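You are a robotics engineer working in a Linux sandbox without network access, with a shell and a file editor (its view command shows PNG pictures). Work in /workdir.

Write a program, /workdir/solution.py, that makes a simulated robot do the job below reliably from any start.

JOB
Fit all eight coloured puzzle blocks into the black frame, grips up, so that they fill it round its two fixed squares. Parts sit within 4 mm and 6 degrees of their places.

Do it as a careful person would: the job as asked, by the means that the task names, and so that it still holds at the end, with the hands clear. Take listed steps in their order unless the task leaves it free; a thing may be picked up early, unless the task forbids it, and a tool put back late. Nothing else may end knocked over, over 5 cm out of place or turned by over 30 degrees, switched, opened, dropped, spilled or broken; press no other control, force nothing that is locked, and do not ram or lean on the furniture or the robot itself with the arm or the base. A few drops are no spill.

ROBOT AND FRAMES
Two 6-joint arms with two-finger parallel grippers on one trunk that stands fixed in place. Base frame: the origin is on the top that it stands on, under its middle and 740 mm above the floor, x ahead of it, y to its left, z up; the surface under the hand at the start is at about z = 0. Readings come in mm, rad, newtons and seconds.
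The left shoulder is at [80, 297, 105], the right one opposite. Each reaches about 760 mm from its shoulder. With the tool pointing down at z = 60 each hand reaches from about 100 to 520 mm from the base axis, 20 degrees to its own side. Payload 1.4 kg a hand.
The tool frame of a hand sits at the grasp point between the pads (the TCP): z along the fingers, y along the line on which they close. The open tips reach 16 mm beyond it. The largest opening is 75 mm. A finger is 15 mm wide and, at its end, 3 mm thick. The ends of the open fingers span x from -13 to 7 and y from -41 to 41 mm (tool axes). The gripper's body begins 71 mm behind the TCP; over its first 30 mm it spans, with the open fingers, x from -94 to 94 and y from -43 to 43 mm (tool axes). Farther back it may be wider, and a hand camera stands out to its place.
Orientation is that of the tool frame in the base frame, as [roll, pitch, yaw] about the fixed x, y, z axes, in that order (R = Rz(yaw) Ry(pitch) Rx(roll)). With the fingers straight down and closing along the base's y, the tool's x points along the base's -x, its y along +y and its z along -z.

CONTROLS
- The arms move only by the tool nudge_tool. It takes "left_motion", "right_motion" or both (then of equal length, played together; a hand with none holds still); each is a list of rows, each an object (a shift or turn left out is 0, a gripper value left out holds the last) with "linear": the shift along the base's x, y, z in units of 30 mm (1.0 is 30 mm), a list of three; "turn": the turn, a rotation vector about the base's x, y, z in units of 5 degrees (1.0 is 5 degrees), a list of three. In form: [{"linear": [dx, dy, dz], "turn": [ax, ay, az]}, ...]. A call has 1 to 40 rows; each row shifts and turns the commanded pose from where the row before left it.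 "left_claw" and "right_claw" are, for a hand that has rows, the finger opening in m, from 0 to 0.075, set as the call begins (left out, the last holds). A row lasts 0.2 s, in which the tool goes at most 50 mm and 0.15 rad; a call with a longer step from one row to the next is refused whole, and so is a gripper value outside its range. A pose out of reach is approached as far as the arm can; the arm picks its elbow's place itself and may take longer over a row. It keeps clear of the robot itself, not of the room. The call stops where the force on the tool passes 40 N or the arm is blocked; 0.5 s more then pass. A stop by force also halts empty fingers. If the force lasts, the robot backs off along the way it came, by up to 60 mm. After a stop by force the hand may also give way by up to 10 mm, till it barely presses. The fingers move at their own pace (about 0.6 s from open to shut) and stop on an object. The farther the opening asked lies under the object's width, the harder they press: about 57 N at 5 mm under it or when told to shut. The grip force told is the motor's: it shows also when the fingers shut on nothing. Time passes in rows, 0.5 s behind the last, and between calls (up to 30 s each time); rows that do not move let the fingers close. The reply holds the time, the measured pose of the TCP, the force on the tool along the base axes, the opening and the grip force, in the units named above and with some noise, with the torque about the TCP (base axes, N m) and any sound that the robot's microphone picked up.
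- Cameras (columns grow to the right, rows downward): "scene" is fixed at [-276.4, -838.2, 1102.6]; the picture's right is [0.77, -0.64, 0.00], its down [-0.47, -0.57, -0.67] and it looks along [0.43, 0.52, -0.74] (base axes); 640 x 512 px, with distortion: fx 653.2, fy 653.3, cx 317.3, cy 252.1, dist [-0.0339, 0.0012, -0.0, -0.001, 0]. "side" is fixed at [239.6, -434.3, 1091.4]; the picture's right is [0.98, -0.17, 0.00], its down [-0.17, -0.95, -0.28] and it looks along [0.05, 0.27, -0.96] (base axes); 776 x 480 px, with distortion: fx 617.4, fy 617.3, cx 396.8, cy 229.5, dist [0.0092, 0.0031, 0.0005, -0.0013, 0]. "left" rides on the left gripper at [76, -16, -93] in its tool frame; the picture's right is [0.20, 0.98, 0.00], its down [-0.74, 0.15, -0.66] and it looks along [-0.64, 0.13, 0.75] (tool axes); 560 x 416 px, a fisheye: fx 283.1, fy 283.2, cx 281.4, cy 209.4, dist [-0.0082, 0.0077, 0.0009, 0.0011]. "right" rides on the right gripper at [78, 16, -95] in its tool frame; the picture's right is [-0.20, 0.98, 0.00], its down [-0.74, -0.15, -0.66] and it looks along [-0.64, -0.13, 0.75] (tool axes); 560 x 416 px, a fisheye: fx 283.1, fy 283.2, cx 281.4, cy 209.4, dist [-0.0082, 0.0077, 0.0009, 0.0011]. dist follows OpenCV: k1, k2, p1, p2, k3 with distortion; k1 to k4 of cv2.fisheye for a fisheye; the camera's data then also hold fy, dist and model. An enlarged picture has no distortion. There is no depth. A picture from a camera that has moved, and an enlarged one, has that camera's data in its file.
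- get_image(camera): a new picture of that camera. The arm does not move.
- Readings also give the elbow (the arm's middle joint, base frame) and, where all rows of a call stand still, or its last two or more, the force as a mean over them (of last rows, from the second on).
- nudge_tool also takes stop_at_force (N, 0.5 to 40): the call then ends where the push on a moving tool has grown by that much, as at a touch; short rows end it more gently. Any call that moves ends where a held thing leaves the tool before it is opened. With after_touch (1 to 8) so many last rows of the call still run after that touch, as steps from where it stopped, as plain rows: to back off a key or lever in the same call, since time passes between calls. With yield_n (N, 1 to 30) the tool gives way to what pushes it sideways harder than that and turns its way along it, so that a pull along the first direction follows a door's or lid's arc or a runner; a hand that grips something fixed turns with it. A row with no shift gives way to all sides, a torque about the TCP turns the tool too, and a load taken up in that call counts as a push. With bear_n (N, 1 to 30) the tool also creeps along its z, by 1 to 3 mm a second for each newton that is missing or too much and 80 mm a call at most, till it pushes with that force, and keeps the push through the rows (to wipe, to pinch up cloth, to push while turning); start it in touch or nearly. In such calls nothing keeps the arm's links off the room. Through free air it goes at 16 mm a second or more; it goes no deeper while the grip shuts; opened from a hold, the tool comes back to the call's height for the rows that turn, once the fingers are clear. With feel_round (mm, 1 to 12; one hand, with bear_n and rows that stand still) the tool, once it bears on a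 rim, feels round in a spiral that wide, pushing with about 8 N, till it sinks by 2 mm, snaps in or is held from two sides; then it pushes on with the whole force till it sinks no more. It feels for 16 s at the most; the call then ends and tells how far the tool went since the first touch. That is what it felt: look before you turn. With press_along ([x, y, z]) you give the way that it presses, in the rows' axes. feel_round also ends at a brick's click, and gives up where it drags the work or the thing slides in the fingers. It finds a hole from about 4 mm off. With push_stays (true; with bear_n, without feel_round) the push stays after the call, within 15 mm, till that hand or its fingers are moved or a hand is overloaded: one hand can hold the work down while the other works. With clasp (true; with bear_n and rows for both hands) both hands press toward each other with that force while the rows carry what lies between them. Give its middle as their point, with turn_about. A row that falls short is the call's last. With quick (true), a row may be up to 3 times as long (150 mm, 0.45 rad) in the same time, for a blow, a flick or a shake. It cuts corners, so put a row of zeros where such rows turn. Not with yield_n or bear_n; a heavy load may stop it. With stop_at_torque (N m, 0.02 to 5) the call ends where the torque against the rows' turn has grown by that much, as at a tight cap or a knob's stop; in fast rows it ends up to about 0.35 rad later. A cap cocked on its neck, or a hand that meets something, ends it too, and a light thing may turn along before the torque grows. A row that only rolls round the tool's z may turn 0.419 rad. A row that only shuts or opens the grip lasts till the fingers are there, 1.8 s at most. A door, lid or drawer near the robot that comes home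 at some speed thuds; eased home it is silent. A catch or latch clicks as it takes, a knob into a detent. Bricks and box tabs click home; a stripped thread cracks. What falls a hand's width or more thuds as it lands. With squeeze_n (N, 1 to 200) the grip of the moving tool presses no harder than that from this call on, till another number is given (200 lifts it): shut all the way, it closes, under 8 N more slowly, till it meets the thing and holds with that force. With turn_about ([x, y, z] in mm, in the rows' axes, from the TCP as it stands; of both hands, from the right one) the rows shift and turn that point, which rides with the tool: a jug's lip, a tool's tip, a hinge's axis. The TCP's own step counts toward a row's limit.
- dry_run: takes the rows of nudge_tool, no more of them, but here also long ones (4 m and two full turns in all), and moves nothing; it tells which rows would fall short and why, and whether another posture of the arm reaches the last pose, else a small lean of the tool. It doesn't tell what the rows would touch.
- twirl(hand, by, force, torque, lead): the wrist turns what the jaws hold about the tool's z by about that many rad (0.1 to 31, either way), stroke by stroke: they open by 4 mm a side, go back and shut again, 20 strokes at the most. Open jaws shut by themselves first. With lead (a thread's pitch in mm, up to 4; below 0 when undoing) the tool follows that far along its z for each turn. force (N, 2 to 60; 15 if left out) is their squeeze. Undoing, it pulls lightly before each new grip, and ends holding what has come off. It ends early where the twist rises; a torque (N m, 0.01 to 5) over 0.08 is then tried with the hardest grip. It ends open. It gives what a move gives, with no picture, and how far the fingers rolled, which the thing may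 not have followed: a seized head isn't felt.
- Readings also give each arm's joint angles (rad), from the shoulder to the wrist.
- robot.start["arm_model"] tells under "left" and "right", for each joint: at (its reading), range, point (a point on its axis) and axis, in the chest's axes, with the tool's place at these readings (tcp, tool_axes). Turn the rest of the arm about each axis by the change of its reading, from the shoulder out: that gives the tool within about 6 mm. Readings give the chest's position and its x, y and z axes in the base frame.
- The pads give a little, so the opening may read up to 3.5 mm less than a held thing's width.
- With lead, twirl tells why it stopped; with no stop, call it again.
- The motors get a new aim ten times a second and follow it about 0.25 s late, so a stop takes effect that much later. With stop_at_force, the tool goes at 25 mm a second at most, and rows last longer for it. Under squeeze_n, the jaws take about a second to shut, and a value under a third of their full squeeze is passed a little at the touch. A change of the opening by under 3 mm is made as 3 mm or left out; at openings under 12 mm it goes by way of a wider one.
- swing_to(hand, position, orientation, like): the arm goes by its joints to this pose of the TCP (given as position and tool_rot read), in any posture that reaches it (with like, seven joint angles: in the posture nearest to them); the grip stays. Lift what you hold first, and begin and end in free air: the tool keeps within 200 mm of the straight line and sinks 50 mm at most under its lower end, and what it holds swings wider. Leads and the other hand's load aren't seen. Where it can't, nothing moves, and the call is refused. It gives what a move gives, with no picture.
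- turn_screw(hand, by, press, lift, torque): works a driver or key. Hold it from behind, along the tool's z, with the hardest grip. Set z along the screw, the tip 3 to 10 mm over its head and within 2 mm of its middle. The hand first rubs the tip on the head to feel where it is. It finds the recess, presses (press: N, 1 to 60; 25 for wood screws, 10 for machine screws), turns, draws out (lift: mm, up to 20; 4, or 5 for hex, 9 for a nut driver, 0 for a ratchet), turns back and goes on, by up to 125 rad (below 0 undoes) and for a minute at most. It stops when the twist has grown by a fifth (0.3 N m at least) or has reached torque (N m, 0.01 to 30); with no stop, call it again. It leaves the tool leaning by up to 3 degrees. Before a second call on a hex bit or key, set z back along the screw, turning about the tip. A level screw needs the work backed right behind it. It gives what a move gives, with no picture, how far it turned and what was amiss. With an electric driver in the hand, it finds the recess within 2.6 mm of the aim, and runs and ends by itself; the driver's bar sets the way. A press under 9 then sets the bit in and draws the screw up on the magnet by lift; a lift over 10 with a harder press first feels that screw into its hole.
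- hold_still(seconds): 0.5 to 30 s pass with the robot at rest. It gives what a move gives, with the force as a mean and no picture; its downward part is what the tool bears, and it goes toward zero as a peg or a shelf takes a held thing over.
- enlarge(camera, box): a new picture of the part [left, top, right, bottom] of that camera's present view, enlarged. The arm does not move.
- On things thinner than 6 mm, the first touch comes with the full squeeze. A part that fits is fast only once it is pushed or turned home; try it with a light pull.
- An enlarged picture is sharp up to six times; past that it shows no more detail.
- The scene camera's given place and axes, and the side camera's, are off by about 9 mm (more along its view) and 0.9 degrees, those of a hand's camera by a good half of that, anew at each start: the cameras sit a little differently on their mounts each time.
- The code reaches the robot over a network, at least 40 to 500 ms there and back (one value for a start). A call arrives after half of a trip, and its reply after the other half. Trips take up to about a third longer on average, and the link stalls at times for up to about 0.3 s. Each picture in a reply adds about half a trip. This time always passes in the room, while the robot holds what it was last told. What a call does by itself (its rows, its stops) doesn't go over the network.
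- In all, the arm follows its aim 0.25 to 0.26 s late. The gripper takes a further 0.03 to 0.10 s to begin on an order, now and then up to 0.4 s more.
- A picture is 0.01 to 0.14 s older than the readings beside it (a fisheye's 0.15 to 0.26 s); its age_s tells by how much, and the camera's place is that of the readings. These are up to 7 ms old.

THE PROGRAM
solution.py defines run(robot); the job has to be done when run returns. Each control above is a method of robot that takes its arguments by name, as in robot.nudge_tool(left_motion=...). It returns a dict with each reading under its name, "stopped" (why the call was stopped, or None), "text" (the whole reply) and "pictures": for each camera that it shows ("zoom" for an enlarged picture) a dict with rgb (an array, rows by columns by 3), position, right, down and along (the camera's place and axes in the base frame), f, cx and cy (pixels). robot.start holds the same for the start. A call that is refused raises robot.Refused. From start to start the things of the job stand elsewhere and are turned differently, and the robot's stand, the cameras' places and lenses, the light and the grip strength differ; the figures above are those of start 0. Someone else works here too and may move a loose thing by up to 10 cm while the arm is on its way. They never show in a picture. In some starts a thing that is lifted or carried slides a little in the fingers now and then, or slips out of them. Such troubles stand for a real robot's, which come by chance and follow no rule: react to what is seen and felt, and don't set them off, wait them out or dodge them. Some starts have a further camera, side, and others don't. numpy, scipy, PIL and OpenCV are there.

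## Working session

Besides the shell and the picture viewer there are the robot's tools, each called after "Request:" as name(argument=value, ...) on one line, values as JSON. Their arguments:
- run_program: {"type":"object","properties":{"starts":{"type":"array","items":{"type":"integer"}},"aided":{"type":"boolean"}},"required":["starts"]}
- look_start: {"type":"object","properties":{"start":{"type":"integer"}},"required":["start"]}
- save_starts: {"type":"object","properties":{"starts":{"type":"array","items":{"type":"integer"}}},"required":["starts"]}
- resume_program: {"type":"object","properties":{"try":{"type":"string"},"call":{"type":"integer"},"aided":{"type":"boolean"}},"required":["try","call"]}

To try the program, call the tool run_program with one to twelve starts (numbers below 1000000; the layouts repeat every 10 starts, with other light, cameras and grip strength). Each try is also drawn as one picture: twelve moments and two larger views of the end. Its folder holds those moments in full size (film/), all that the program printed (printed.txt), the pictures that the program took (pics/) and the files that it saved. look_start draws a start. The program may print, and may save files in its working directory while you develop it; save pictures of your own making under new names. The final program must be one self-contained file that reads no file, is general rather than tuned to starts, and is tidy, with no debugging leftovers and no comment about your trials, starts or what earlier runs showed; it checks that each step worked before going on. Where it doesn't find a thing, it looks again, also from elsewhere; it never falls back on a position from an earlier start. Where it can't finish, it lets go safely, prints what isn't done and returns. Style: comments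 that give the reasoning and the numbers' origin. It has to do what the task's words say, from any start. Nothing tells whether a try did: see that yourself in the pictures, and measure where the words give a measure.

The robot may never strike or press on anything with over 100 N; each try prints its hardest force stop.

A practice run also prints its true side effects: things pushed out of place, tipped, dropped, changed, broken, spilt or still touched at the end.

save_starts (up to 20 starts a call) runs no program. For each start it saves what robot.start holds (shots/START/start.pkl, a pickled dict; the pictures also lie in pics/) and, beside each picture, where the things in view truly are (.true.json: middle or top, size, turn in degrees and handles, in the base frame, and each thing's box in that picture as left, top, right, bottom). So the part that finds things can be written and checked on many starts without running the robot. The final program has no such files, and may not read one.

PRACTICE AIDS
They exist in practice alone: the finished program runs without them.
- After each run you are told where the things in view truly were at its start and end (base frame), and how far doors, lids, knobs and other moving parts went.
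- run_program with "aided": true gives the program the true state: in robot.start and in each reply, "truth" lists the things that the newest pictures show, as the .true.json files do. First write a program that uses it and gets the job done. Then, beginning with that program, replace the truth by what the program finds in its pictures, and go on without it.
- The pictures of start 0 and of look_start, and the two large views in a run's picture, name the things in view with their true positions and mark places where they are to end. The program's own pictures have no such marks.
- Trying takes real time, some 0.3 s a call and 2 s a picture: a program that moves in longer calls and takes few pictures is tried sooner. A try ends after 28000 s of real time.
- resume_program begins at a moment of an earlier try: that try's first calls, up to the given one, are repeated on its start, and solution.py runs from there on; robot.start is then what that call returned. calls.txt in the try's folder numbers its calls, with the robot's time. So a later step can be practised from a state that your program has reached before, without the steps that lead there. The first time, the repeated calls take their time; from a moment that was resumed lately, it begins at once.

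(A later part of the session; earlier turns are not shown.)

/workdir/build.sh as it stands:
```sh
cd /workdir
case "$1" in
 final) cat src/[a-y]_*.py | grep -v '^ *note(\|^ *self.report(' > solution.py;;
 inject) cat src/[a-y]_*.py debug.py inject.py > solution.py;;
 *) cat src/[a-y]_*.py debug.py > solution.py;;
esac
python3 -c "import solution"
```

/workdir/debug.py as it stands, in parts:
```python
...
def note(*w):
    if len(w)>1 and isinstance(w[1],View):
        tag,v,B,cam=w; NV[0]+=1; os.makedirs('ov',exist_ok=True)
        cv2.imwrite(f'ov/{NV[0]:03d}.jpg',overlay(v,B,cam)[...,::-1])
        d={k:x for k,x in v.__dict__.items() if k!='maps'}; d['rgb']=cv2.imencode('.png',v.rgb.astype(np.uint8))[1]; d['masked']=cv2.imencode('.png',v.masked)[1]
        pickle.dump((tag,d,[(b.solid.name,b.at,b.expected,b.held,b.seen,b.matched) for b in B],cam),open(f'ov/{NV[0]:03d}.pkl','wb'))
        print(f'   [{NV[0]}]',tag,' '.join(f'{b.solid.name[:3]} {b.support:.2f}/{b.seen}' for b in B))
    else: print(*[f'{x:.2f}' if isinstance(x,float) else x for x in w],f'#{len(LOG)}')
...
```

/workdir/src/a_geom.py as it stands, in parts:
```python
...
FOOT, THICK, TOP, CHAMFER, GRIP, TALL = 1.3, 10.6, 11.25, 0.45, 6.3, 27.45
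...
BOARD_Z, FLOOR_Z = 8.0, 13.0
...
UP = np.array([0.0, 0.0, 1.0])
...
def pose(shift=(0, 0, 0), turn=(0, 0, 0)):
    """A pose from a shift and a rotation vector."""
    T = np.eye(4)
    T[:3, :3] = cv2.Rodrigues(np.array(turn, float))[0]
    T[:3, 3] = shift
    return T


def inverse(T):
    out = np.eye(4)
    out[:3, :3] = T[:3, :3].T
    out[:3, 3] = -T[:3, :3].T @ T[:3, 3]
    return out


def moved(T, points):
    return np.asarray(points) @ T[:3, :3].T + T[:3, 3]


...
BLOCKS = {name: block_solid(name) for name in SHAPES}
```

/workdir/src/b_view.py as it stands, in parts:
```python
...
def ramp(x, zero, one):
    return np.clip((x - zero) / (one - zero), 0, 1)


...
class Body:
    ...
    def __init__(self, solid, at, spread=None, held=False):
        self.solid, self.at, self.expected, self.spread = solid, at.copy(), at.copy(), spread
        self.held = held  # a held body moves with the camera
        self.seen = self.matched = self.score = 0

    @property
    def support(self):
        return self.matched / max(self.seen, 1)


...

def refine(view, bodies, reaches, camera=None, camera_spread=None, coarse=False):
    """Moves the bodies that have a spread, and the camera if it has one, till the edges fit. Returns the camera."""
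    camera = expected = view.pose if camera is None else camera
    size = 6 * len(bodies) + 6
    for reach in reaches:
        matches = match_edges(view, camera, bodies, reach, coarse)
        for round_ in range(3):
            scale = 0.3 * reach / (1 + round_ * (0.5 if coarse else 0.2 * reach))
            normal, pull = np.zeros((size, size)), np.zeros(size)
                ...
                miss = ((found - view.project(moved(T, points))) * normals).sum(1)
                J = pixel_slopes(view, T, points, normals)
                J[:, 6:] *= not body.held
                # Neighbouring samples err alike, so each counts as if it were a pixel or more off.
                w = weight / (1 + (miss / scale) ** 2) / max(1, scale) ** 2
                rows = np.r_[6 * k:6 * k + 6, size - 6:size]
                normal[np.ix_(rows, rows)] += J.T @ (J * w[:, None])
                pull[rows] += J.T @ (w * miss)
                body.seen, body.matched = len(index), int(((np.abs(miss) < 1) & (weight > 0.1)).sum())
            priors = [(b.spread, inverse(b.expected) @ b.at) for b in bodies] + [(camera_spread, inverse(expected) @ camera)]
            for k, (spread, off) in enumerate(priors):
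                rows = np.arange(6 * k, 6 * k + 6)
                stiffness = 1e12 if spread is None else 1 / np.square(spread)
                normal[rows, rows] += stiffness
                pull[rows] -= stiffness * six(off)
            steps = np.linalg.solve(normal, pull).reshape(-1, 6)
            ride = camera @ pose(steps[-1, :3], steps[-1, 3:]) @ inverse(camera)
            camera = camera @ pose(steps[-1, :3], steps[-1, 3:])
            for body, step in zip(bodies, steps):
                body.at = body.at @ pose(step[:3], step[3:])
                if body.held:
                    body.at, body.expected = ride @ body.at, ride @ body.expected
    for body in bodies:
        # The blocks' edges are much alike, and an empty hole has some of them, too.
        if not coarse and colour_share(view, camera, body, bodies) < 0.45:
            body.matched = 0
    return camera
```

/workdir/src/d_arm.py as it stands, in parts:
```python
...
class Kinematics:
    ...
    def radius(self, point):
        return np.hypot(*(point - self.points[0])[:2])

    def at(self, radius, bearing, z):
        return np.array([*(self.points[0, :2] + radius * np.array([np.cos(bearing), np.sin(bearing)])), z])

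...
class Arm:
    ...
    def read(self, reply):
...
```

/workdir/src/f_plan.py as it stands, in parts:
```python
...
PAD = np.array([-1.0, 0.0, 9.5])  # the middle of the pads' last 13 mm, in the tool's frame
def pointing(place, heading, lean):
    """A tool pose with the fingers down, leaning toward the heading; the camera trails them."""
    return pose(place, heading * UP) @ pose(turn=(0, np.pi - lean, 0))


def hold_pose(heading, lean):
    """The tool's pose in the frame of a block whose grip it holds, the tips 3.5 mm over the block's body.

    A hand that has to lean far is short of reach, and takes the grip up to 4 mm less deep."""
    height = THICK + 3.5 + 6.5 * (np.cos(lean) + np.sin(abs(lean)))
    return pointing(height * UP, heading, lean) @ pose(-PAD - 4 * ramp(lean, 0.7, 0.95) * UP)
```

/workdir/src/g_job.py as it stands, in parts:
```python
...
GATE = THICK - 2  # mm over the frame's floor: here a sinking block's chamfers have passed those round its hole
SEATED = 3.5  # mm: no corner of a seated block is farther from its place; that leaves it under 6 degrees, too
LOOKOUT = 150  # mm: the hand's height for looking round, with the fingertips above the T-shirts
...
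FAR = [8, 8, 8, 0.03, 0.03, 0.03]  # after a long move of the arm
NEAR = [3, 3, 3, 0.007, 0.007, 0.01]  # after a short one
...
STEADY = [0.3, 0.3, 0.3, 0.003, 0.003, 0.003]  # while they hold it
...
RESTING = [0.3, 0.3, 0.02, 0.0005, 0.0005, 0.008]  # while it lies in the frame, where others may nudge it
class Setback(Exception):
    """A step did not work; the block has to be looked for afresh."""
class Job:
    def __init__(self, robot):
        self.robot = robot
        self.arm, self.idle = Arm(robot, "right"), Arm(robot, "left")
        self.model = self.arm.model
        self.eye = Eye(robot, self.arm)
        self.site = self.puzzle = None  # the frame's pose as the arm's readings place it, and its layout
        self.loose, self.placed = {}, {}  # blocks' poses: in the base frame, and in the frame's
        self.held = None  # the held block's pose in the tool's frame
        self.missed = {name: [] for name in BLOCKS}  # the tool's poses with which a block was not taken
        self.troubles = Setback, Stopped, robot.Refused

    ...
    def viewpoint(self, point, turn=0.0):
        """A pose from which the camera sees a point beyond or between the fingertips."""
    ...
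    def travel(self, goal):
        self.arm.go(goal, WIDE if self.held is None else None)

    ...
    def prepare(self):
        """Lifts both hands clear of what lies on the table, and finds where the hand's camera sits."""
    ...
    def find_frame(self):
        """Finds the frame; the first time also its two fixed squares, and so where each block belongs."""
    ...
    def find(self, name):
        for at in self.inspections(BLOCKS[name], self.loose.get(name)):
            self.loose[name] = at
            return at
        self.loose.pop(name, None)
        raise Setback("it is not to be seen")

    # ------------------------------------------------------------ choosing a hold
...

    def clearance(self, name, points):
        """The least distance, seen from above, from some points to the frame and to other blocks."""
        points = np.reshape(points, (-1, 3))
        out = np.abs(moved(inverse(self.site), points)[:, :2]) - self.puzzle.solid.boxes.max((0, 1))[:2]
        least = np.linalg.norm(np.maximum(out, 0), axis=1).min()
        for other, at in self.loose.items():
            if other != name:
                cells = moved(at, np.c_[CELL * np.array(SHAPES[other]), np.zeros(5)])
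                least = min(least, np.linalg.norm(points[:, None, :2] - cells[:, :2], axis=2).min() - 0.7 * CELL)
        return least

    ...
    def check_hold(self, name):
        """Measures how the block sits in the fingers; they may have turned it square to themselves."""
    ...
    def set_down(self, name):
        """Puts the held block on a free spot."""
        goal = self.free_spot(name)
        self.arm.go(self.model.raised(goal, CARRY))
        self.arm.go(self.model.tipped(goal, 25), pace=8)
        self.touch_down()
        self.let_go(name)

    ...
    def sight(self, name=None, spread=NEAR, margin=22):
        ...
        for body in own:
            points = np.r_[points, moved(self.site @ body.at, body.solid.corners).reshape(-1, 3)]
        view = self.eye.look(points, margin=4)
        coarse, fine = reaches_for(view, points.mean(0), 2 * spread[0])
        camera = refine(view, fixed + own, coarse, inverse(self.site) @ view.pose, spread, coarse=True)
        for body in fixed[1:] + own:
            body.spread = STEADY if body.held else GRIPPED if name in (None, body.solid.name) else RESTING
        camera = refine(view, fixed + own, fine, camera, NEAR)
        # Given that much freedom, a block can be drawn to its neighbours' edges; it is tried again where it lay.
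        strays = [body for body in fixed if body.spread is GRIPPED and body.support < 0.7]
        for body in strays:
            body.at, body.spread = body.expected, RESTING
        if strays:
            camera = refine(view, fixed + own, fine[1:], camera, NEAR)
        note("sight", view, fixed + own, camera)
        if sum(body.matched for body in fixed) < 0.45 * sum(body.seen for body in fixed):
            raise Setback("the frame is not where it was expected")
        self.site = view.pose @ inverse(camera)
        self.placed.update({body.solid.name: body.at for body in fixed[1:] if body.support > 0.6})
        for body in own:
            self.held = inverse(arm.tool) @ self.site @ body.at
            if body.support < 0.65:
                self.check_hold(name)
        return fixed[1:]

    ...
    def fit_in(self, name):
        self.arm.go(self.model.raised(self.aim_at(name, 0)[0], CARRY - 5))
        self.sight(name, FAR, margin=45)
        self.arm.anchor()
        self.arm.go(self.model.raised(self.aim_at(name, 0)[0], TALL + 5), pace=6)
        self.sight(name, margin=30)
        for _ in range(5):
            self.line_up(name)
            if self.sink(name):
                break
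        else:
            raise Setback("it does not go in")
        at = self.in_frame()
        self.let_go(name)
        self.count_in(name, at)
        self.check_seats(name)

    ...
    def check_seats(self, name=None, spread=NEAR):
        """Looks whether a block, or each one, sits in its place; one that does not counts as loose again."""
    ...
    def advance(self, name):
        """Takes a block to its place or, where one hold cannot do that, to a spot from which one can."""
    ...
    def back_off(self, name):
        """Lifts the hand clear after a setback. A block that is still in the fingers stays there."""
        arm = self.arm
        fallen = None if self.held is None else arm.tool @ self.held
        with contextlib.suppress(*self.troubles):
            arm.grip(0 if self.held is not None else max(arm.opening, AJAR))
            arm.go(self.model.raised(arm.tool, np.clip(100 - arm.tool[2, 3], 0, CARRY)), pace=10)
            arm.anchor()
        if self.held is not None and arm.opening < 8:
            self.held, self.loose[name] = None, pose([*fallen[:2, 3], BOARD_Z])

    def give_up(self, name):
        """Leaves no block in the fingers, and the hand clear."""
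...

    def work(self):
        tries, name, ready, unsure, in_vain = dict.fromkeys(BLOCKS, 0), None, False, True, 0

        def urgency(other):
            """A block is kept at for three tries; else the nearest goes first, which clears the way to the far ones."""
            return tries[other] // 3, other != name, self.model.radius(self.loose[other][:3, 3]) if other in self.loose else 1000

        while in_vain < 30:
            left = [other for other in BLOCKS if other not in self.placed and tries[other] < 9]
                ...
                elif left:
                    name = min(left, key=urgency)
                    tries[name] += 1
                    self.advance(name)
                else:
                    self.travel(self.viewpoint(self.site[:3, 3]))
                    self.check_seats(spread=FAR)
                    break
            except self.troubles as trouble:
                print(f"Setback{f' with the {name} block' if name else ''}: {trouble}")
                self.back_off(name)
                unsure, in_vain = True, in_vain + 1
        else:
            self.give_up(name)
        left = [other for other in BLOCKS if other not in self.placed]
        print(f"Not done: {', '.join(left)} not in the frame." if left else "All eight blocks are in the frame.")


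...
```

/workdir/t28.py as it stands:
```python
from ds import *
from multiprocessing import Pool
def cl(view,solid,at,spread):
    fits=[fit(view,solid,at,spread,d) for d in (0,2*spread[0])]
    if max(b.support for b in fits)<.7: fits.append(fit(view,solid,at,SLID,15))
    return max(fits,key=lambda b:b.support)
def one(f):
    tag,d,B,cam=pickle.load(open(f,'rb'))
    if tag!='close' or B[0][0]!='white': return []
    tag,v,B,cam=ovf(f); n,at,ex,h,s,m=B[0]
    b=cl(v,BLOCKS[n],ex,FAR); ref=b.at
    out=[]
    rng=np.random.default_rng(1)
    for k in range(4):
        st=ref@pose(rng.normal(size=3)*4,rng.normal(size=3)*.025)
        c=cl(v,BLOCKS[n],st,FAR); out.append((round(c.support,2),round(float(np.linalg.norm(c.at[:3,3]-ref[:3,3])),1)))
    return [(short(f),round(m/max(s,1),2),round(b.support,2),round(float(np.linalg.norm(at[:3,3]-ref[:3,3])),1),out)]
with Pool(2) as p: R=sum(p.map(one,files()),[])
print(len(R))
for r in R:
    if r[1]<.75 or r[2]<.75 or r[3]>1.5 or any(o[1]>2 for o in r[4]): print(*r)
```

```bash
cd /workdir && grep REL runs/019_start13/notes.txt | sort -s -k3,3
```

```text
REL white 0 tip 3.2 w 12.0 [-0. -0.  1.] yaw 0.1 tilt 1.4
REL white 0 tip 2.5 w 12.0 [-0.2 -0.7 -0.2] yaw -0.1 tilt 0.7
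REL white 0 tip 2.4 w 12.0 [ 0.   0.2 -0.2] yaw -0.0 tilt 0.7
REL white 0 tip 4.3 w 12.0 [-0.7 -0.1  0.5] yaw 0.1 tilt 4.8
REL white 0 tip 4.8 w 12.0 [-0.2 -0.1  0.8] yaw 0.2 tilt 6.5
REL white 0 tip 4.9 w 12.0 [ 1.1 -0.1  0.5] yaw -0.6 tilt 0.4
REL white 0 tip 3.5 w 12.0 [ 0.1  0.2 -0.2] yaw 0.1 tilt 1.0
REL white 0 tip 2.6 w 12.0 [-0.   0.1 -0.3] yaw 0.0 tilt 0.3
REL yellow 0 tip 2.4 w 12.0 [-0.3 -0.6  4.5] yaw -0.1 tilt 0.6
REL yellow 0 tip 3.7 w 12.0 [-0.1  0.1 -0.4] yaw -0.0 tilt 0.3
REL yellow 0 tip 3.1 w 12.0 [-0.3 -0.2 -0.1] yaw -0.0 tilt 0.4
REL yellow 0 tip 1.7 w 12.0 [ 0.2 -0.1 -0.3] yaw -0.0 tilt 0.1
REL yellow 0 tip 3.9 w 12.0 [ 0.2 -0.1 -0.3] yaw -0.0 tilt 0.1
REL yellow 0 tip 3.2 w 12.0 [ 0.1  0.7 -0.4] yaw 0.1 tilt 0.2
REL yellow 0 tip 3.6 w 12.0 [ 0.2 -0.2 -0.1] yaw -0.0 tilt 0.3
REL yellow 0 tip 3.2 w 12.0 [-0.2 -0.  -0.3] yaw -0.0 tilt 0.2
REL white 1 tip 2.0 w 12.5 [-0.3 -0.4 -0.6] yaw -0.0 tilt 0.2
REL white 1 tip 4.2 w 12.5 [-0.1  0.3 -0.3] yaw 0.0 tilt 0.4
REL white 1 tip 3.5 w 12.5 [ 0.  -0.1  0.1] yaw 0.0 tilt 3.8
REL white 1 tip 3.5 w 12.5 [ 0.6 -0.6  0.4] yaw -0.3 tilt 1.2
REL white 1 tip 4.4 w 12.5 [ 1.9 -0.3  0.2] yaw 0.1 tilt 3.6
REL white 1 tip 4.2 w 12.5 [ 1.3 -0.3  0.9] yaw 0.3 tilt 6.7
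REL white 1 tip 2.9 w 12.5 [-0.  -0.  -0.2] yaw -0.0 tilt 0.6
REL white 1 tip 3.1 w 12.5 [-0.1  0.4 -0.3] yaw 0.1 tilt 0.5
REL yellow 1 tip 1.5 w 12.5 [-0.3 -0.2 -0.2] yaw -0.0 tilt 0.2
REL yellow 1 tip 3.3 w 12.5 [-0.1  0.1 -0.3] yaw -0.0 tilt 0.4
REL yellow 1 tip 3.2 w 12.5 [-0.1  0.2  0.2] yaw 0.0 tilt 0.6
REL yellow 1 tip 2.3 w 12.5 [-0.2 -0.1 -0.7] yaw -0.0 tilt 0.1
REL yellow 1 tip 3.0 w 12.5 [-0.   0.2 -0.2] yaw -0.0 tilt 0.1
REL yellow 1 tip 3.4 w 12.5 [0.1 0.2 0. ] yaw 0.0 tilt 0.4
REL yellow 1 tip 0.5 w 12.5 [-0.3 -5.7 -0.4] yaw 0.1 tilt 0.2
REL yellow 1 tip 2.6 w 12.5 [-0.3 -0.3 -0.4] yaw -0.1 tilt 0.2
REL white 2 tip 3.1 w 16.0 [-0.1 -0.2 -0.4] yaw -0.1 tilt 0.5
REL white 2 tip 3.7 w 16.0 [ 0.1  0.  -0.3] yaw 0.0 tilt 0.4
REL white 2 tip 2.6 w 16.0 [ 0.2 -0.6  0.6] yaw 0.1 tilt 5.1
REL white 2 tip 3.0 w 16.0 [-0.  -0.3  0.7] yaw 0.1 tilt 6.1
REL white 2 tip 4.3 w 16.0 [-0.4 -0.4  0.5] yaw 0.2 tilt 6.4
REL white 2 tip 2.1 w 16.0 [ 0.4  0.1 -0.1] yaw 0.2 tilt 1.2
REL white 2 tip 2.5 w 16.0 [-0.  -0.2 -0.4] yaw -0.0 tilt 0.3
REL white 2 tip 2.5 w 16.0 [-0.2  0.3 -0.2] yaw 0.0 tilt 0.4
REL yellow 2 tip 2.5 w 16.0 [-0.2 -0.1 -0.3] yaw -0.1 tilt 0.2
REL yellow 2 tip 2.6 w 16.0 [-0.1 -0.3 -0.2] yaw -0.1 tilt 0.3
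REL yellow 2 tip 2.6 w 16.0 [-0.2 -0.2 -0.1] yaw -0.0 tilt 0.3
REL yellow 2 tip 3.4 w 16.0 [ 0.1  0.2 -0.4] yaw -0.0 tilt 0.1
REL yellow 2 tip 3.5 w 16.0 [-0.1  0.8 -0.1] yaw 0.2 tilt 0.1
REL yellow 2 tip 1.0 w 16.0 [-0.1  0.1 -0.5] yaw -0.0 tilt 0.1
REL yellow 2 tip 2.7 w 16.0 [-0.1  0.2 -0.2] yaw -0.0 tilt 0.2
REL yellow 2 tip 3.5 w 16.0 [-0.   0.2 -0.3] yaw -0.1 tilt 0.2
```

```bash
cd /workdir && grep -v "inch\|  go" runs/019_start13/notes.txt | sed -n 30,62p | cut -c1-120; python3 -c "
import cv2,numpy as np
fs=['runs/019_start13/ov/%03d.jpg'%k for k in (33,34,35,36,37,38)]
ims=[cv2.resize(cv2.imread(f),(560,416)) for f in fs]
cv2.imwrite('view/a.png',np.vstack([np.hstack(ims[:3]),np.hstack(ims[3:])]))
"
```

```text
REL white 0 tip 2.5 w 12.0 [-0.2 -0.7 -0.2] yaw -0.1 tilt 0.7
   [19] close whi 0.88/215
   [20] close whi 0.88/188
   [21] close whi 0.87/213
REL white 1 tip 4.2 w 12.5 [-0.1  0.3 -0.3] yaw 0.0 tilt 0.4
   [22] close whi 0.87/217
   [23] close whi 0.89/188
   [24] close whi 0.88/216
REL white 2 tip 3.7 w 16.0 [ 0.1  0.  -0.3] yaw 0.0 tilt 0.4
   [25] close whi 0.89/215
   [26] close whi 0.88/191
   [27] close whi 0.88/218
REL white 0 tip 2.4 w 12.0 [ 0.   0.2 -0.2] yaw -0.0 tilt 0.7
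   [28] close whi 0.91/213
   [29] close whi 0.91/190
   [30] close whi 0.88/217
REL white 1 tip 3.5 w 12.5 [ 0.  -0.1  0.1] yaw 0.0 tilt 3.8
   [31] close whi 0.90/214
   [32] close whi 0.94/188
   [33] close whi 0.87/207
REL white 2 tip 2.6 w 16.0 [ 0.2 -0.6  0.6] yaw 0.1 tilt 5.1
   [34] close whi 0.87/213
   [35] close whi 0.92/188
   [36] close whi 0.90/204
REL white 0 tip 4.3 w 12.0 [-0.7 -0.1  0.5] yaw 0.1 tilt 4.8
   [37] close whi 0.90/212
   [38] close whi 0.90/191
   [39] close whi 0.86/215
REL white 1 tip 3.5 w 12.5 [ 0.6 -0.6  0.4] yaw -0.3 tilt 1.2
   [40] close whi 0.89/215
   [41] close whi 0.91/191
   [42] close whi 0.89/203
REL white 2 tip 3.0 w 16.0 [-0.  -0.3  0.7] yaw 0.1 tilt 6.1
```

View /workdir/view/a.png

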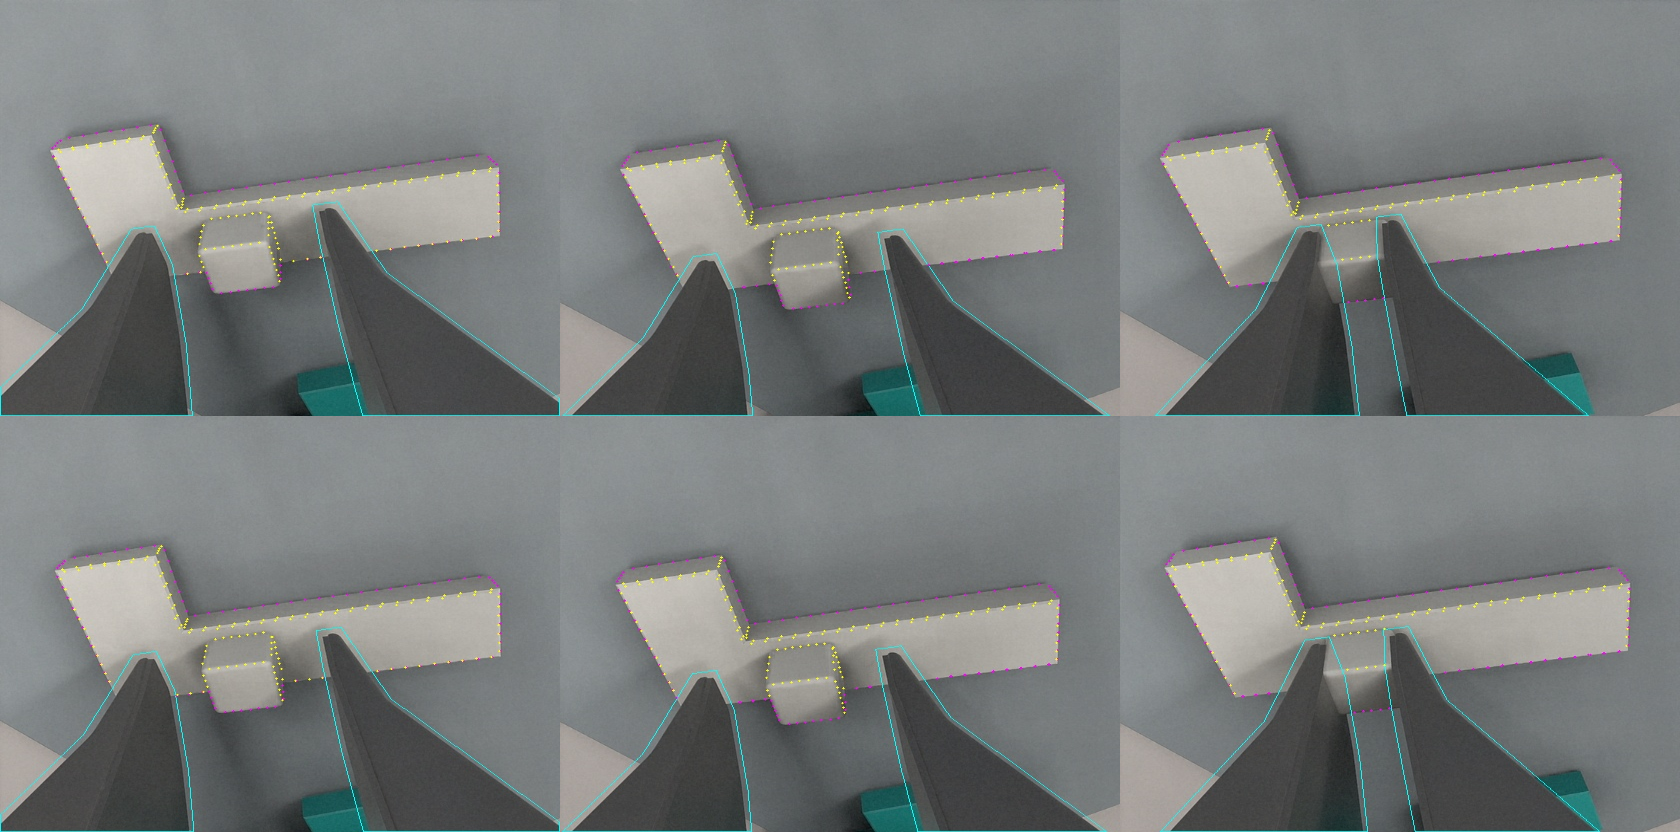

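```bash
cd /workdir && python3 - <<'E'
p='src/b_view.py'; s=open(p).read()
s=s.replace('''        self.seen = self.matched = self.score = 0

    @property
    def support(self):
        return self.matched / max(self.seen, 1)
''','''        self.seen = self.support = self.score = 0  # its edge samples in view, and two measures of fit from 0 to 1
''')
s=s.replace('''                body.seen, body.matched = len(index), int(((np.abs(miss) < 1) & (weight > 0.1)).sum())
''','''                body.seen, body.support = len(index), support(body.solid.ways[index], (np.abs(miss) < 1) & (weight > 0.1))
''')
s=s.replace("            body.matched = 0\n","            body.support = 0\n")
s=s.replace('''def refine(''','''def support(ways, met):
    """The share of edge samples that met an edge. A part that is off along its length still meets most, but none across."""
    along = np.abs(ways[:, :2])
    return min(met.sum() / max(len(met), 1), 1.6 * ((met @ along + 4) / (along.sum(0) + 4)).min())


def refine(''')
open(p,'w').write(s)

p='src/f_plan.py'; s=open(p).read()
i=s.index('def hold_pose')
s=s[:i]+'''def hold_pose(heading, lean):
    """The tool's pose in the frame of a block whose grip it holds.

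    The tips stay 5 mm over the block's top (2 mm at a lean), since they would drag it along as they open.
    A hand that has to lean far is short of reach, and takes the grip up to 4 mm less deep."""
    return pointing((TOP + 11.5) * UP, heading, lean) @ pose(-PAD - 4 * ramp(lean, 0.7, 0.95) * UP)
'''
open(p,'w').write(s)

p='src/g_job.py'; s=open(p).read()
s=s.replace("SEATED = 3.5 ","SEATED = 3.0 ")
i=s.index("        # Given that much freedom"); j=s.index("        return fixed[1:]")
s=s[:i]+'''        # A block can be drawn to its neighbours' edges; one that fits badly is tried again from where it was expected.
        strays = [body for body in fixed[1:] + own if body.support < 0.7]
        for body in strays:
            body.at, body.spread = body.expected, STEADY if body.held else RESTING
        if strays:
            camera = refine(view, fixed + own, fine[1:], camera, NEAR)
        note("sight", view, fixed + own, camera)
        if sum((body.support - 0.45) * body.seen for body in fixed) <= 0:
            raise Setback("the frame is not where it was expected")
        self.site = view.pose @ inverse(camera)
        self.placed.update({body.solid.name: body.at for body in fixed[1:] if body.support > 0.6})
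        for body in own:
            if body.support > 0.65:
                self.held = inverse(arm.tool) @ self.site @ body.at
            elif body.at[2, 3] > GATE:  # lower down, its neighbours hide too much of it
                self.check_hold(name)
'''+s[j:]
s=s.replace('''        self.troubles = Setback''','''        self.tries = dict.fromkeys(BLOCKS, 0)
        self.doubt = False  # whether the placed blocks have to be looked over
        self.troubles = Setback''')
s=s.replace('''        else:
            raise Setback("it does not go in")
''','''        else:
            self.doubt = True
            raise Setback("it does not go in")
''')
s=s.replace('''        self.loose.pop(name, None)
        self.placed[name] = self''','''        self.loose.pop(name, None)
        self.tries[name] = 0
        self.placed[name] = self''')
s=s.replace('''            self.held, self.loose[name] = None, pose([*fallen[:2, 3], BOARD_Z])
''','''            self.held, self.loose[name] = None, pose([*fallen[:2, 3], BOARD_Z])
            self.tries[name] = 0  # it may lie on top of others
''')
i=s.index("    def work(self)"); j=s.index("            except self.troubles as trouble")
s=s[:i]+'''    def next_block(self, last):
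        """A block gets three tries in a row. What lies on the frame goes first; then the nearest, to clear the way."""
        def rank(name):
            place = self.loose[name][:3, 3] if name in self.loose else np.full(3, 1000)
            return self.tries[name] // 3, self.from_frame([place]) > 0, name != last, self.model.radius(place)
        return min((name for name in BLOCKS if name not in self.placed and self.tries[name] < 9), key=rank, default=None)

    def work(self):
        name, ready, unsure, setbacks = None, False, True, 0
        while setbacks < 30:
            try:
                if not ready:
                    self.prepare()
                    ready = True
                if unsure:
                    self.find_frame()
                    unsure = False
                if self.held is not None:
                    self.set_down(name)
                    continue
                name = self.next_block(name)
                if name and not self.doubt:
                    self.tries[name] += 1
                    self.advance(name)
                    continue
                self.doubt = False
                self.travel(self.viewpoint(self.site[:3, 3], turn=(0, 0.5, -0.5)[setbacks % 3]))
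                self.check_seats(spread=FAR)
                if not name:
                    break
'''+s[j:]
s=s.replace("unsure, in_vain = True, in_vain + 1","unsure, setbacks = True, setbacks + 1")
s=s.replace('''    def clearance(self, name, points):
        """The least distance, seen from above, from some points to the frame and to other blocks."""
        points = np.reshape(points, (-1, 3))
        out = np.abs(moved(inverse(self.site), points)[:, :2]) - self.puzzle.solid.boxes.max((0, 1))[:2]
        least = np.linalg.norm(np.maximum(out, 0), axis=1).min()
''','''    def from_frame(self, points):
        """The least distance, seen from above, from some points to the frame."""
        out = np.abs(moved(inverse(self.site), points)[:, :2]) - self.puzzle.solid.boxes.max((0, 1))[:2]
        return np.linalg.norm(np.maximum(out, 0), axis=1).min()

    def clearance(self, name, points):
        """The same to the frame and to other blocks."""
        points = np.reshape(points, (-1, 3))
        least = self.from_frame(points)
''')
open(p,'w').write(s)
d=open('debug.py').read()
d=d.replace("b.seen,b.matched)","b.seen,b.support*b.seen)")
open('debug.py','w').write(d)
E
grep -n "matched" src/*.py; sh build.sh inject; sed -n '/def inspections/,/def prepare/p' src/g_job.py >/dev/null; python3 t28.py | head -20
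```

```text
86
016/5:083 0.4 0.78 10.7 [(np.float64(0.76), 0.1), (np.float64(0.78), 0.0), (np.float64(0.78), 0.0), (np.float64(0.78), 0.0)]
016/5:088 0.36 0.82 10.9 [(np.float64(0.77), 0.2), (np.float64(0.78), 0.1), (np.float64(0.83), 0.1), (np.float64(0.77), 0.1)]
016/5:093 0.4 0.84 10.2 [(np.float64(0.81), 0.3), (np.float64(0.83), 0.1), (np.float64(0.84), 0.0), (np.float64(0.81), 0.2)]
016/5:114 0.43 0.8 11.2 [(np.float64(0.74), 0.1), (np.float64(0.8), 0.0), (np.float64(0.8), 0.2), (np.float64(0.75), 0.1)]
016/5:119 0.49 0.78 8.5 [(np.float64(0.73), 0.3), (np.float64(0.76), 0.2), (np.float64(0.81), 0.1), (np.float64(0.75), 0.2)]
016/5:124 0.38 0.79 10.5 [(np.float64(0.72), 0.2), (np.float64(0.76), 0.1), (np.float64(0.8), 0.1), (np.float64(0.74), 0.1)]
016/5:129 0.49 0.82 11.2 [(np.float64(0.75), 0.2), (np.float64(0.81), 0.2), (np.float64(0.81), 0.3), (np.float64(0.81), 0.0)]
016/5:134 0.36 0.8 10.1 [(np.float64(0.74), 0.5), (np.float64(0.8), 0.3), (np.float64(0.8), 0.0), (np.float64(0.76), 0.4)]
016/5:139 0.5 0.83 10.9 [(np.float64(0.81), 0.2), (np.float64(0.83), 0.0), (np.float64(0.82), 0.1), (np.float64(0.82), 0.1)]
016/9:053 0.66 0 0.0 [(0, 1.0), (0, 0.4), (0, 1.0), (0, 0.5)]
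016/9:054 0.62 0 0.0 [(0, 0.1), (0, 0.5), (0, 0.2), (0, 0.1)]
016/9:055 0.61 0 0.3 [(0, 0.2), (0, 0.0), (0, 0.2), (0, 0.1)]
016/9:056 0.56 0 0.1 [(np.float64(0.16), 20.9), (0, 0.1), (0, 0.1), (0, 0.1)]
016/9:058 0.53 0 0.0 [(0, 2.3), (0, 0.0), (0, 0.0), (0, 0.0)]
016/9:060 0.56 0 0.0 [(np.float64(0.26), 21.6), (0, 0.0), (0, 0.0), (0, 0.0)]
016/9:062 0.55 0 0.0 [(np.float64(0.17), 10.9), (0, 0.0), (0, 0.0), (0, 0.0)]
016/9:064 0.57 0 0.0 [(np.float64(0.2), 14.4), (0, 0.0), (0, 0.0), (0, 0.0)]
016/9:066 0.56 0.23 17.4 [(np.float64(0.15), 15.8), (np.float64(0.23), 4.5), (np.float64(0.24), 37.3), (np.float64(0.23), 4.1)]
016/9:068 0.58 0.25 11.4 [(np.float64(0.25), 22.9), (np.float64(0.31), 22.8), (np.float64(0.26), 0.2), (0, 1.3)]
```

Request:
run_program(starts=[20,22,24,25,29,38], aided=true)

```text
start 20: the program ran to its end; ended at 2091 s after 990 calls; force stops 0; side effects: none; picture: runs/020_start20/film.png
truly, at the start (base frame, mm): puzzle block middle [173.0, 62.0, 19.0], turned -70.0 degrees; puzzle block middle [469.0, -132.0, 22.0], turned 59.0 degrees; puzzle block middle [319.0, -368.0, 22.0], turned -107.0 degrees; puzzle block middle [93.0, -161.0, 21.0], turned 99.0 degrees; puzzle block middle [588.0, -319.0, 22.0], turned -7.0 degrees; puzzle block middle [406.0, -385.0, 22.0], turned -137.0 degrees; puzzle block middle [291.0, 15.0, 22.0], turned -53.0 degrees; puzzle block middle [632.0, -471.0, 20.0], turned 18.0 degrees; puzzle frame middle [378.0, -237.0, 16.0], turned -45.0 degrees; puzzle board middle [378.0, -237.0, 7.0], turned -45.0 degrees; orange t-shirt middle [307.0, 210.0, 35.0], its own corners (two of the hem, then the upper outer ends) [[247.0, 164.0, 2.0], [295.0, 227.0, 2.0], [392.0, 148.0, 1.0],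 [209.0, 229.0, 1.0]], the middle of its top edge [412.0, 229.0, 2.0], 17% lying open; green t-shirt middle [828.0, -309.0, 38.0], its own corners (two of the hem, then the upper outer ends) [[884.0, -333.0, 2.0], [820.0, -321.0, 1.0], [771.0, -227.0, 1.0], [852.0, -259.0, 1.0]], the middle of its top edge [812.0, -285.0, 64.0], 16% lying open
truly, at the end (base frame, mm): puzzle block middle [326.0, -132.0, 28.0], turned 133.0 degrees; puzzle block middle [386.0, -202.0, 27.0], turned -45.0 degrees; puzzle block middle [422.0, -222.0, 27.0], turned -45.0 degrees; puzzle block middle [435.0, -251.0, 27.0], turned -45.0 degrees; puzzle block middle [345.0, -216.0, 27.0], turned -45.0 degrees; puzzle block middle [373.0, -258.0, 27.0], turned -45.0 degrees; puzzle block middle [386.0, -287.0, 27.0], turned -45.0 degrees; puzzle block middle [344.0, -258.0, 27.0], turned -46.0 degrees; puzzle frame middle [378.0, -237.0, 16.0], turned -45.0 degrees; puzzle board middle [378.0, -237.0, 7.0], turned -45.0 degrees; orange t-shirt middle [307.0, 210.0, 35.0], its own corners (two of the hem, then the upper outer ends) [[247.0, 164.0, 2.0], [295.0, 227.0, 2.0], [392.0, 148.0, 1.0], [209.0, 229.0, 1.0]], the middle of its top edge [412.0, 229.0, 2.0], 17% lying open
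Setback with the orange block: the fingers do not get to its grip #31 [6]
Setback with the red block: it is not to be seen #379 [102]
Setback with the red block: it is not to be seen #416 [112]
Setback with the red block: it is not to be seen #453 [122]
Setback with the yellow block: it is no longer where it was #530 [147]
Setback with the red block: it is not to be seen #790 [209]
Setback with the red block: it is not to be seen #827 [219]
Setback with the red block: it is not to be seen #871 [233]
Setback with the red block: it is not to be seen #908 [243]
Setback with the red block: it is not to be seen #941 [251]
Setback with the red block: it is not to be seen #982 [263]
Not done: red not in the frame. #990 [266]

start 22: the program ran to its end; ended at 4438 s after 2039 calls; force stops 0; side effects: none; picture: runs/020_start22/film.png
truly, at the start (base frame, mm): puzzle block middle [187.0, 63.0, 20.0], turned -89.0 degrees; puzzle block middle [463.0, -63.0, 22.0], turned -57.0 degrees; puzzle block middle [617.0, -471.0, 22.0], turned -171.0 degrees; puzzle block middle [231.0, -24.0, 22.0], turned 53.0 degrees; puzzle block middle [606.0, -305.0, 22.0], turned -129.0 degrees; puzzle block middle [553.0, -382.0, 22.0], turned -167.0 degrees; puzzle block middle [175.0, -94.0, 22.0], turned -39.0 degrees; puzzle block middle [369.0, -367.0, 20.0], turned -50.0 degrees; orange t-shirt middle [342.0, 246.0, 34.0], its own corners (two of the hem, then the upper outer ends) [[283.0, 199.0, 2.0], [330.0, 263.0, 2.0], [427.0, 183.0, 1.0], [244.0, 264.0, 1.0]], the middle of its top edge [449.0, 266.0, 2.0], 18% lying open; puzzle frame middle [414.0, -202.0, 16.0], turned -45.0 degrees; puzzle board middle [414.0, -202.0, 7.0], turned -45.0 degrees
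truly, at the end (base frame, mm): puzzle block middle [392.0, -150.0, 27.0], turned -45.0 degrees; puzzle block middle [420.0, -163.0, 27.0], turned -45.0 degrees; puzzle block middle [292.0, -109.0, 22.0], turned 30.0 degrees; puzzle block middle [471.0, -214.0, 27.0], turned -45.0 degrees; puzzle block middle [377.0, -179.0, 27.0], turned -45.0 degrees; puzzle block middle [426.0, -172.0, 27.0], turned 14.0 degrees; puzzle block middle [421.0, -250.0, 27.0], turned -45.0 degrees; puzzle block middle [378.0, -221.0, 27.0], turned -44.0 degrees; puzzle frame middle [414.0, -200.0, 16.0], turned -45.0 degrees; orange t-shirt middle [342.0, 246.0, 34.0], its own corners (two of the hem, then the upper outer ends) [[283.0, 199.0, 2.0], [330.0, 263.0, 2.0], [427.0, 183.0, 1.0], [244.0, 264.0, 1.0]], the middle of its top edge [449.0, 266.0, 2.0], 18% lying open; puzzle board middle [414.0, -201.0, 7.0], turned -45.0 degrees
Setback with the white block: it is not to be seen #440 [109]
Setback with the white block: it is not to be seen #474 [119]
Setback with the white block: it is not to be seen #504 [126]
Setback with the blue block: it does not go in #828 [199]
Setback with the blue block: it does not go in #941 [223]
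Setback with the blue block: it does not go in #1085 [252]
Setback with the blue block: it does not go in #1226 [283]
Setback with the white block: it is not to be seen #1281 [296]
Setback with the white block: it is not to be seen #1331 [314]
Setback with the white block: it is not to be seen #1381 [332]
Setback with the white block: it is not to be seen #1440 [355]
Setback with the white block: it is not to be seen #1487 [371]
Setback with the white block: it is not to be seen #1532 [385]
Setback with the blue block: it does not go in #1671 [418]
Setback with the blue block: it does not go in #1851 [463]
Setback with the blue block: it does not go in #2012 [497]
Not done: blue, white not in the frame. #2039 [501]

start 24: the program ran to its end; ended at 1280 s after 705 calls; force stops 0; side effects: none; picture: runs/020_start24/film.png
truly, at the start (base frame, mm): puzzle block middle [184.0, 59.0, 20.0], turned 53.0 degrees; puzzle block middle [382.0, 3.0, 22.0], turned -74.0 degrees; puzzle block middle [592.0, -463.0, 22.0], turned 173.0 degrees; puzzle block middle [242.0, -12.0, 22.0], turned -87.0 degrees; puzzle block middle [553.0, -118.0, 18.0], turned 24.0 degrees; puzzle block middle [422.0, -428.0, 19.0], turned -58.0 degrees; puzzle block middle [240.0, -172.0, 22.0], turned 163.0 degrees; puzzle block middle [712.0, -353.0, 22.0], turned 17.0 degrees; orange t-shirt middle [342.0, 246.0, 34.0], its own corners (two of the hem, then the upper outer ends) [[283.0, 199.0, 2.0], [330.0, 263.0, 2.0], [427.0, 183.0, 1.0], [244.0, 264.0, 1.0]], the middle of its top edge [449.0, 266.0, 2.0], 18% lying open; puzzle frame middle [414.0, -202.0, 16.0], turned -45.0 degrees; puzzle board middle [414.0, -202.0, 7.0], turned -45.0 degrees
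truly, at the end (base frame, mm): puzzle block middle [393.0, -151.0, 27.0], turned -45.0 degrees; puzzle block middle [421.0, -166.0, 27.0], turned -44.0 degrees; puzzle block middle [456.0, -187.0, 27.0], turned -45.0 degrees; puzzle block middle [471.0, -215.0, 27.0], turned -45.0 degrees; puzzle block middle [379.0, -180.0, 27.0], turned -45.0 degrees; puzzle block middle [407.0, -222.0, 27.0], turned -45.0 degrees; puzzle block middle [421.0, -251.0, 27.0], turned -45.0 degrees; puzzle block middle [379.0, -223.0, 27.0], turned -45.0 degrees; puzzle frame middle [414.0, -201.0, 16.0], turned -45.0 degrees; orange t-shirt middle [342.0, 246.0, 34.0], its own corners (two of the hem, then the upper outer ends) [[283.0, 199.0, 2.0], [330.0, 263.0, 2.0], [427.0, 183.0, 1.0], [244.0, 264.0, 1.0]], the middle of its top edge [449.0, 266.0, 2.0], 18% lying open; puzzle board middle [414.0, -202.0, 7.0], turned -45.0 degrees
All eight blocks are in the frame. #705 [171]

start 25: the program ran to its end; ended at 1299 s after 672 calls; force stops 0; side effects: none; picture: runs/020_start25/film.png
truly, at the start (base frame, mm): puzzle block middle [193.0, -18.0, 22.0], turned 66.0 degrees; puzzle block middle [484.0, -158.0, 22.0], turned -9.0 degrees; puzzle block middle [537.0, -400.0, 22.0], turned -137.0 degrees; puzzle block middle [72.0, -140.0, 21.0], turned -94.0 degrees; puzzle block middle [563.0, -236.0, 22.0], turned -65.0 degrees; puzzle block middle [557.0, -488.0, 22.0], turned -1.0 degrees; puzzle block middle [208.0, -247.0, 22.0], turned -69.0 degrees; puzzle block middle [626.0, -320.0, 22.0], turned 109.0 degrees; orange t-shirt middle [307.0, 210.0, 35.0], its own corners (two of the hem, then the upper outer ends) [[247.0, 164.0, 2.0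], [295.0, 227.0, 2.0], [392.0, 148.0, 1.0], [209.0, 229.0, 1.0]], the middle of its top edge [412.0, 229.0, 2.0], 17% lying open; puzzle frame middle [378.0, -237.0, 16.0], turned -45.0 degrees; puzzle board middle [378.0, -237.0, 7.0], turned -45.0 degrees
truly, at the end (base frame, mm): puzzle block middle [358.0, -187.0, 27.0], turned -45.0 degrees; puzzle block middle [386.0, -201.0, 27.0], turned 135.0 degrees; puzzle block middle [421.0, -222.0, 27.0], turned -46.0 degrees; puzzle block middle [435.0, -251.0, 27.0], turned -45.0 degrees; puzzle block middle [344.0, -215.0, 27.0], turned -46.0 degrees; puzzle block middle [372.0, -259.0, 27.0], turned -46.0 degrees; puzzle block middle [386.0, -287.0, 27.0], turned -45.0 degrees; puzzle block middle [343.0, -258.0, 27.0], turned -46.0 degrees; puzzle frame middle [379.0, -237.0, 16.0], turned -45.0 degrees; puzzle board middle [378.0, -237.0, 7.0], turned -45.0 degrees; orange t-shirt middle [307.0, 210.0, 35.0], its own corners (two of the hem, then the upper outer ends) [[247.0, 164.0, 2.0], [295.0, 227.0, 2.0], [392.0, 148.0, 1.0], [209.0, 229.0, 1.0]], the middle of its top edge [412.0, 229.0, 2.0], 17% lying open
All eight blocks are in the frame. #672 [166]

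start 29: the program ran to its end; ended at 3627 s after 1670 calls; force stops 0; side effects: none; picture: runs/020_start29/film.png
truly, at the start (base frame, mm): puzzle block middle [207.0, -59.0, 22.0], turned 69.0 degrees; puzzle block middle [381.0, 12.0, 22.0], turned 123.0 degrees; puzzle block middle [639.0, -301.0, 22.0], turned -88.0 degrees; puzzle block middle [156.0, 35.0, 19.0], turned 49.0 degrees; puzzle block middle [537.0, -260.0, 22.0], turned 149.0 degrees; puzzle block middle [571.0, -363.0, 22.0], turned -138.0 degrees; puzzle block middle [276.0, 59.0, 22.0], turned -55.0 degrees; puzzle block middle [343.0, -279.0, 22.0], turned -50.0 degrees; orange t-shirt middle [342.0, 246.0, 34.0], its own corners (two of the hem, then the upper outer ends) [[283.0, 199.0, 2.0], [330.0, 263.0, 2.0], [427.0, 183.0, 1.0], [244.0, 264.0, 1.0]], the middle of its top edge [449.0, 266.0, 2.0], 18% lying open; puzzle frame middle [414.0, -202.0, 16.0], turned -45.0 degrees; puzzle board middle [414.0, -202.0, 7.0], turned -45.0 degrees
truly, at the end (base frame, mm): puzzle block middle [392.0, -150.0, 27.0], turned -45.0 degrees; puzzle block middle [420.0, -164.0, 27.0], turned 135.0 degrees; puzzle block middle [296.0, -109.0, 22.0], turned 45.0 degrees; puzzle block middle [471.0, -214.0, 27.0], turned -45.0 degrees; puzzle block middle [378.0, -179.0, 27.0], turned -44.0 degrees; puzzle block middle [418.0, -174.0, 27.0], turned 33.0 degrees; puzzle block middle [421.0, -251.0, 27.0], turned -45.0 degrees; puzzle block middle [379.0, -222.0, 27.0], turned -45.0 degrees; orange t-shirt middle [342.0, 246.0, 34.0], its own corners (two of the hem, then the upper outer ends) [[283.0, 199.0, 2.0], [330.0, 263.0, 2.0], [427.0, 183.0, 1.0], [244.0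, 264.0, 1.0]], the middle of its top edge [449.0, 266.0, 2.0], 18% lying open; puzzle frame middle [414.0, -201.0, 16.0], turned -45.0 degrees; puzzle board middle [414.0, -201.0, 7.0], turned -45.0 degrees
Setback with the red block: it is no longer where it was #17 [5]
Setback with the white block: it is not to be seen #496 [136]
Setback with the white block: it is not to be seen #528 [144]
Setback with the white block: it is not to be seen #560 [152]
Setback with the blue block: it does not go in #728 [191]
Setback with the blue block: the frame with its two fixed squares is not to be seen #758 [197]
Setback with the blue block: the frame with its two fixed squares is not to be seen #788 [203]
Setback with the blue block: the frame with its two fixed squares is not to be seen #818 [209]
Setback with the blue block: not seen in its place: green #842 [212]
Setback with the green block: it is no longer where it was #853 [217]
Setback with the green block: it is no longer where it was #864 [222]
Setback with the blue block: it does not go in #1025 [265]
Setback with the blue block: the frame with its two fixed squares is not to be seen #1055 [271]
Setback with the blue block: it does not go in #1204 [304]
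Setback with the blue block: it does not go in #1352 [339]
Setback with the blue block: the frame with its two fixed squares is not to be seen #1378 [343]
STOPPED 1382 stopped in row 9 (right hand): the held thing left the tool; the commanded pose is now the measured one #1382 [343]
Setback with the blue block: stopped in row 9 (right hand): the held thing left the tool; the commanded pose is now the measured one #1382 [343]
Setback with the blue block: it does not go in #1534 [378]
Setback with the blue block: the frame with its two fixed squares is not to be seen #1560 [382]
Setback with the blue block: the frame with its two fixed squares is not to be seen #1590 [388]
Setback with the blue block: the frame with its two fixed squares is not to be seen #1620 [394]
Setback with the blue block: the frame with its two fixed squares is not to be seen #1650 [400]
Not done: blue, white not in the frame. #1670 [400]

start 38: the program ran to its end; ended at 2036 s after 937 calls; force stops 0; side effects: none; picture: runs/020_start38/film.png
truly, at the start (base frame, mm): puzzle block middle [156.0, 32.0, 22.0], turned -57.0 degrees; puzzle block middle [344.0, -22.0, 22.0], turned -122.0 degrees; puzzle block middle [255.0, -315.0, 22.0], turned 69.0 degrees; puzzle block middle [125.0, -73.0, 22.0], turned -149.0 degrees; puzzle block middle [474.0, -136.0, 22.0], turned 10.0 degrees; puzzle block middle [549.0, -417.0, 22.0], turned 81.0 degrees; puzzle block middle [197.0, -180.0, 22.0], turned 100.0 degrees; puzzle block middle [355.0, -400.0, 22.0], turned 136.0 degrees; puzzle frame middle [378.0, -237.0, 16.0], turned -45.0 degrees; puzzle board middle [378.0, -237.0, 7.0], turned -45.0 degrees; orange t-shirt middle [307.0, 210.0, 35.0], its own corners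 (two of the hem, then the upper outer ends) [[247.0, 164.0, 2.0], [295.0, 227.0, 2.0], [392.0, 148.0, 1.0], [209.0, 229.0, 1.0]], the middle of its top edge [412.0, 229.0, 2.0], 17% lying open; green t-shirt middle [828.0, -309.0, 38.0], its own corners (two of the hem, then the upper outer ends) [[884.0, -333.0, 2.0], [820.0, -321.0, 1.0], [771.0, -227.0, 1.0], [852.0, -259.0, 1.0]], the middle of its top edge [812.0, -285.0, 64.0], 16% lying open
truly, at the end (base frame, mm): puzzle block middle [357.0, -186.0, 27.0], turned -45.0 degrees; puzzle block middle [385.0, -200.0, 27.0], turned -44.0 degrees; puzzle block middle [421.0, -222.0, 27.0], turned -45.0 degrees; puzzle block middle [436.0, -251.0, 27.0], turned -45.0 degrees; puzzle block middle [343.0, -215.0, 27.0], turned -45.0 degrees; puzzle block middle [385.0, -252.0, 39.0], turned -46.0 degrees; puzzle block middle [387.0, -286.0, 27.0], turned -45.0 degrees; puzzle block middle [345.0, -258.0, 27.0], turned -45.0 degrees; puzzle frame middle [379.0, -237.0, 16.0], turned -45.0 degrees; puzzle board middle [378.0, -237.0, 7.0], turned -45.0 degrees; orange t-shirt middle [307.0, 210.0, 35.0], its own corners (two of the hem, then the upper outer ends) [[247.0, 164.0, 2.0], [295.0, 227.0, 2.0], [392.0, 148.0, 1.0], [209.0, 229.0, 1.0]], the middle of its top edge [412.0, 229.0, 2.0], 17% lying open
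Setback with the red block: the fingers do not get to its grip #324 [87]
Setback with the white block: it is not to be seen #600 [164]
Setback with the white block: it is not to be seen #644 [178]
Setback with the white block: it is not to be seen #689 [192]
Setback with the white block: it is not to be seen #729 [204]
Setback with the white block: it is not to be seen #772 [219]
Setback with the white block: it is not to be seen #811 [231]
Setback with the white block: it is not to be seen #850 [243]
Setback with the white block: it is not to be seen #887 [254]
Setback with the white block: it is not to be seen #927 [266]
Not done: white not in the frame. #934 [269]
```

```bash
cd /workdir && for s in 20 22 29 38; do grep -B3 -m1 "not to be seen" runs/020_start$s/notes.txt >/dev/null; awk '/INJECT/{b=""} {b=b"\n"$0} /not to be seen/{print b; exit}' runs/020_start$s/notes.txt | grep "inspect\|close\|INJ" | cut -c1-70 | head -9| tr '\n' '|'; echo; done
```

```text
INJECT red [ 66. -34.  43.]|   [89] inspect 0.70 fra 0.73/289|   [90] close fra 0.74/301|   [91] inspect 0.35 red 0.35/139|   [92] inspect 0.48 red 0.50/217|   [93] inspect 0.41 red 0.48/117|   [94] inspect 0.37 red 0.37/123|   [95] inspect 0.39 red 0.39/105|   [96] inspect 0.44 red 0.44/95|
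INJECT white [-30.   5.  42.]|   [102] inspect 0.64 fra 0.64/240|   [103] close fra 0.75/406|   [104] inspect 0.46 whi 0.59/164|   [105] inspect 0.48 whi 0.48/104|   [106] inspect 0.37 whi 0.71/75|   [107] inspect 0.00 whi 0.00/110|   [108] inspect 0.37 whi 0.37/82|   [109] inspect 0.45 whi 0.46/120|
INJECT white [-31.   3.  43.]|   [124] inspect 0.67 fra 0.67/242|   [125] close fra 0.62/398|   [126] inspect 0.50 whi 0.50/195|   [127] close whi 0.34/220|   [128] inspect 0.31 whi 0.54/158|   [129] inspect 0.00 whi 0.00/156|   [130] inspect 0.00 |   [131] inspect 0.38 whi 0.38/141|
INJECT white [-28.   6.  43.]|   [149] inspect 0.67 fra 0.67/245|   [150] close fra 0.70/347|   [151] inspect 0.43 whi 0.43/199|   [152] inspect 0.51 whi 0.68/145|   [153] close whi 0.37/179|   [154] inspect 0.00 whi 0.00/105|   [155] inspect 0.49 whi 0.55/159|   [156] inspect 0.56 whi 0.69/150|
```

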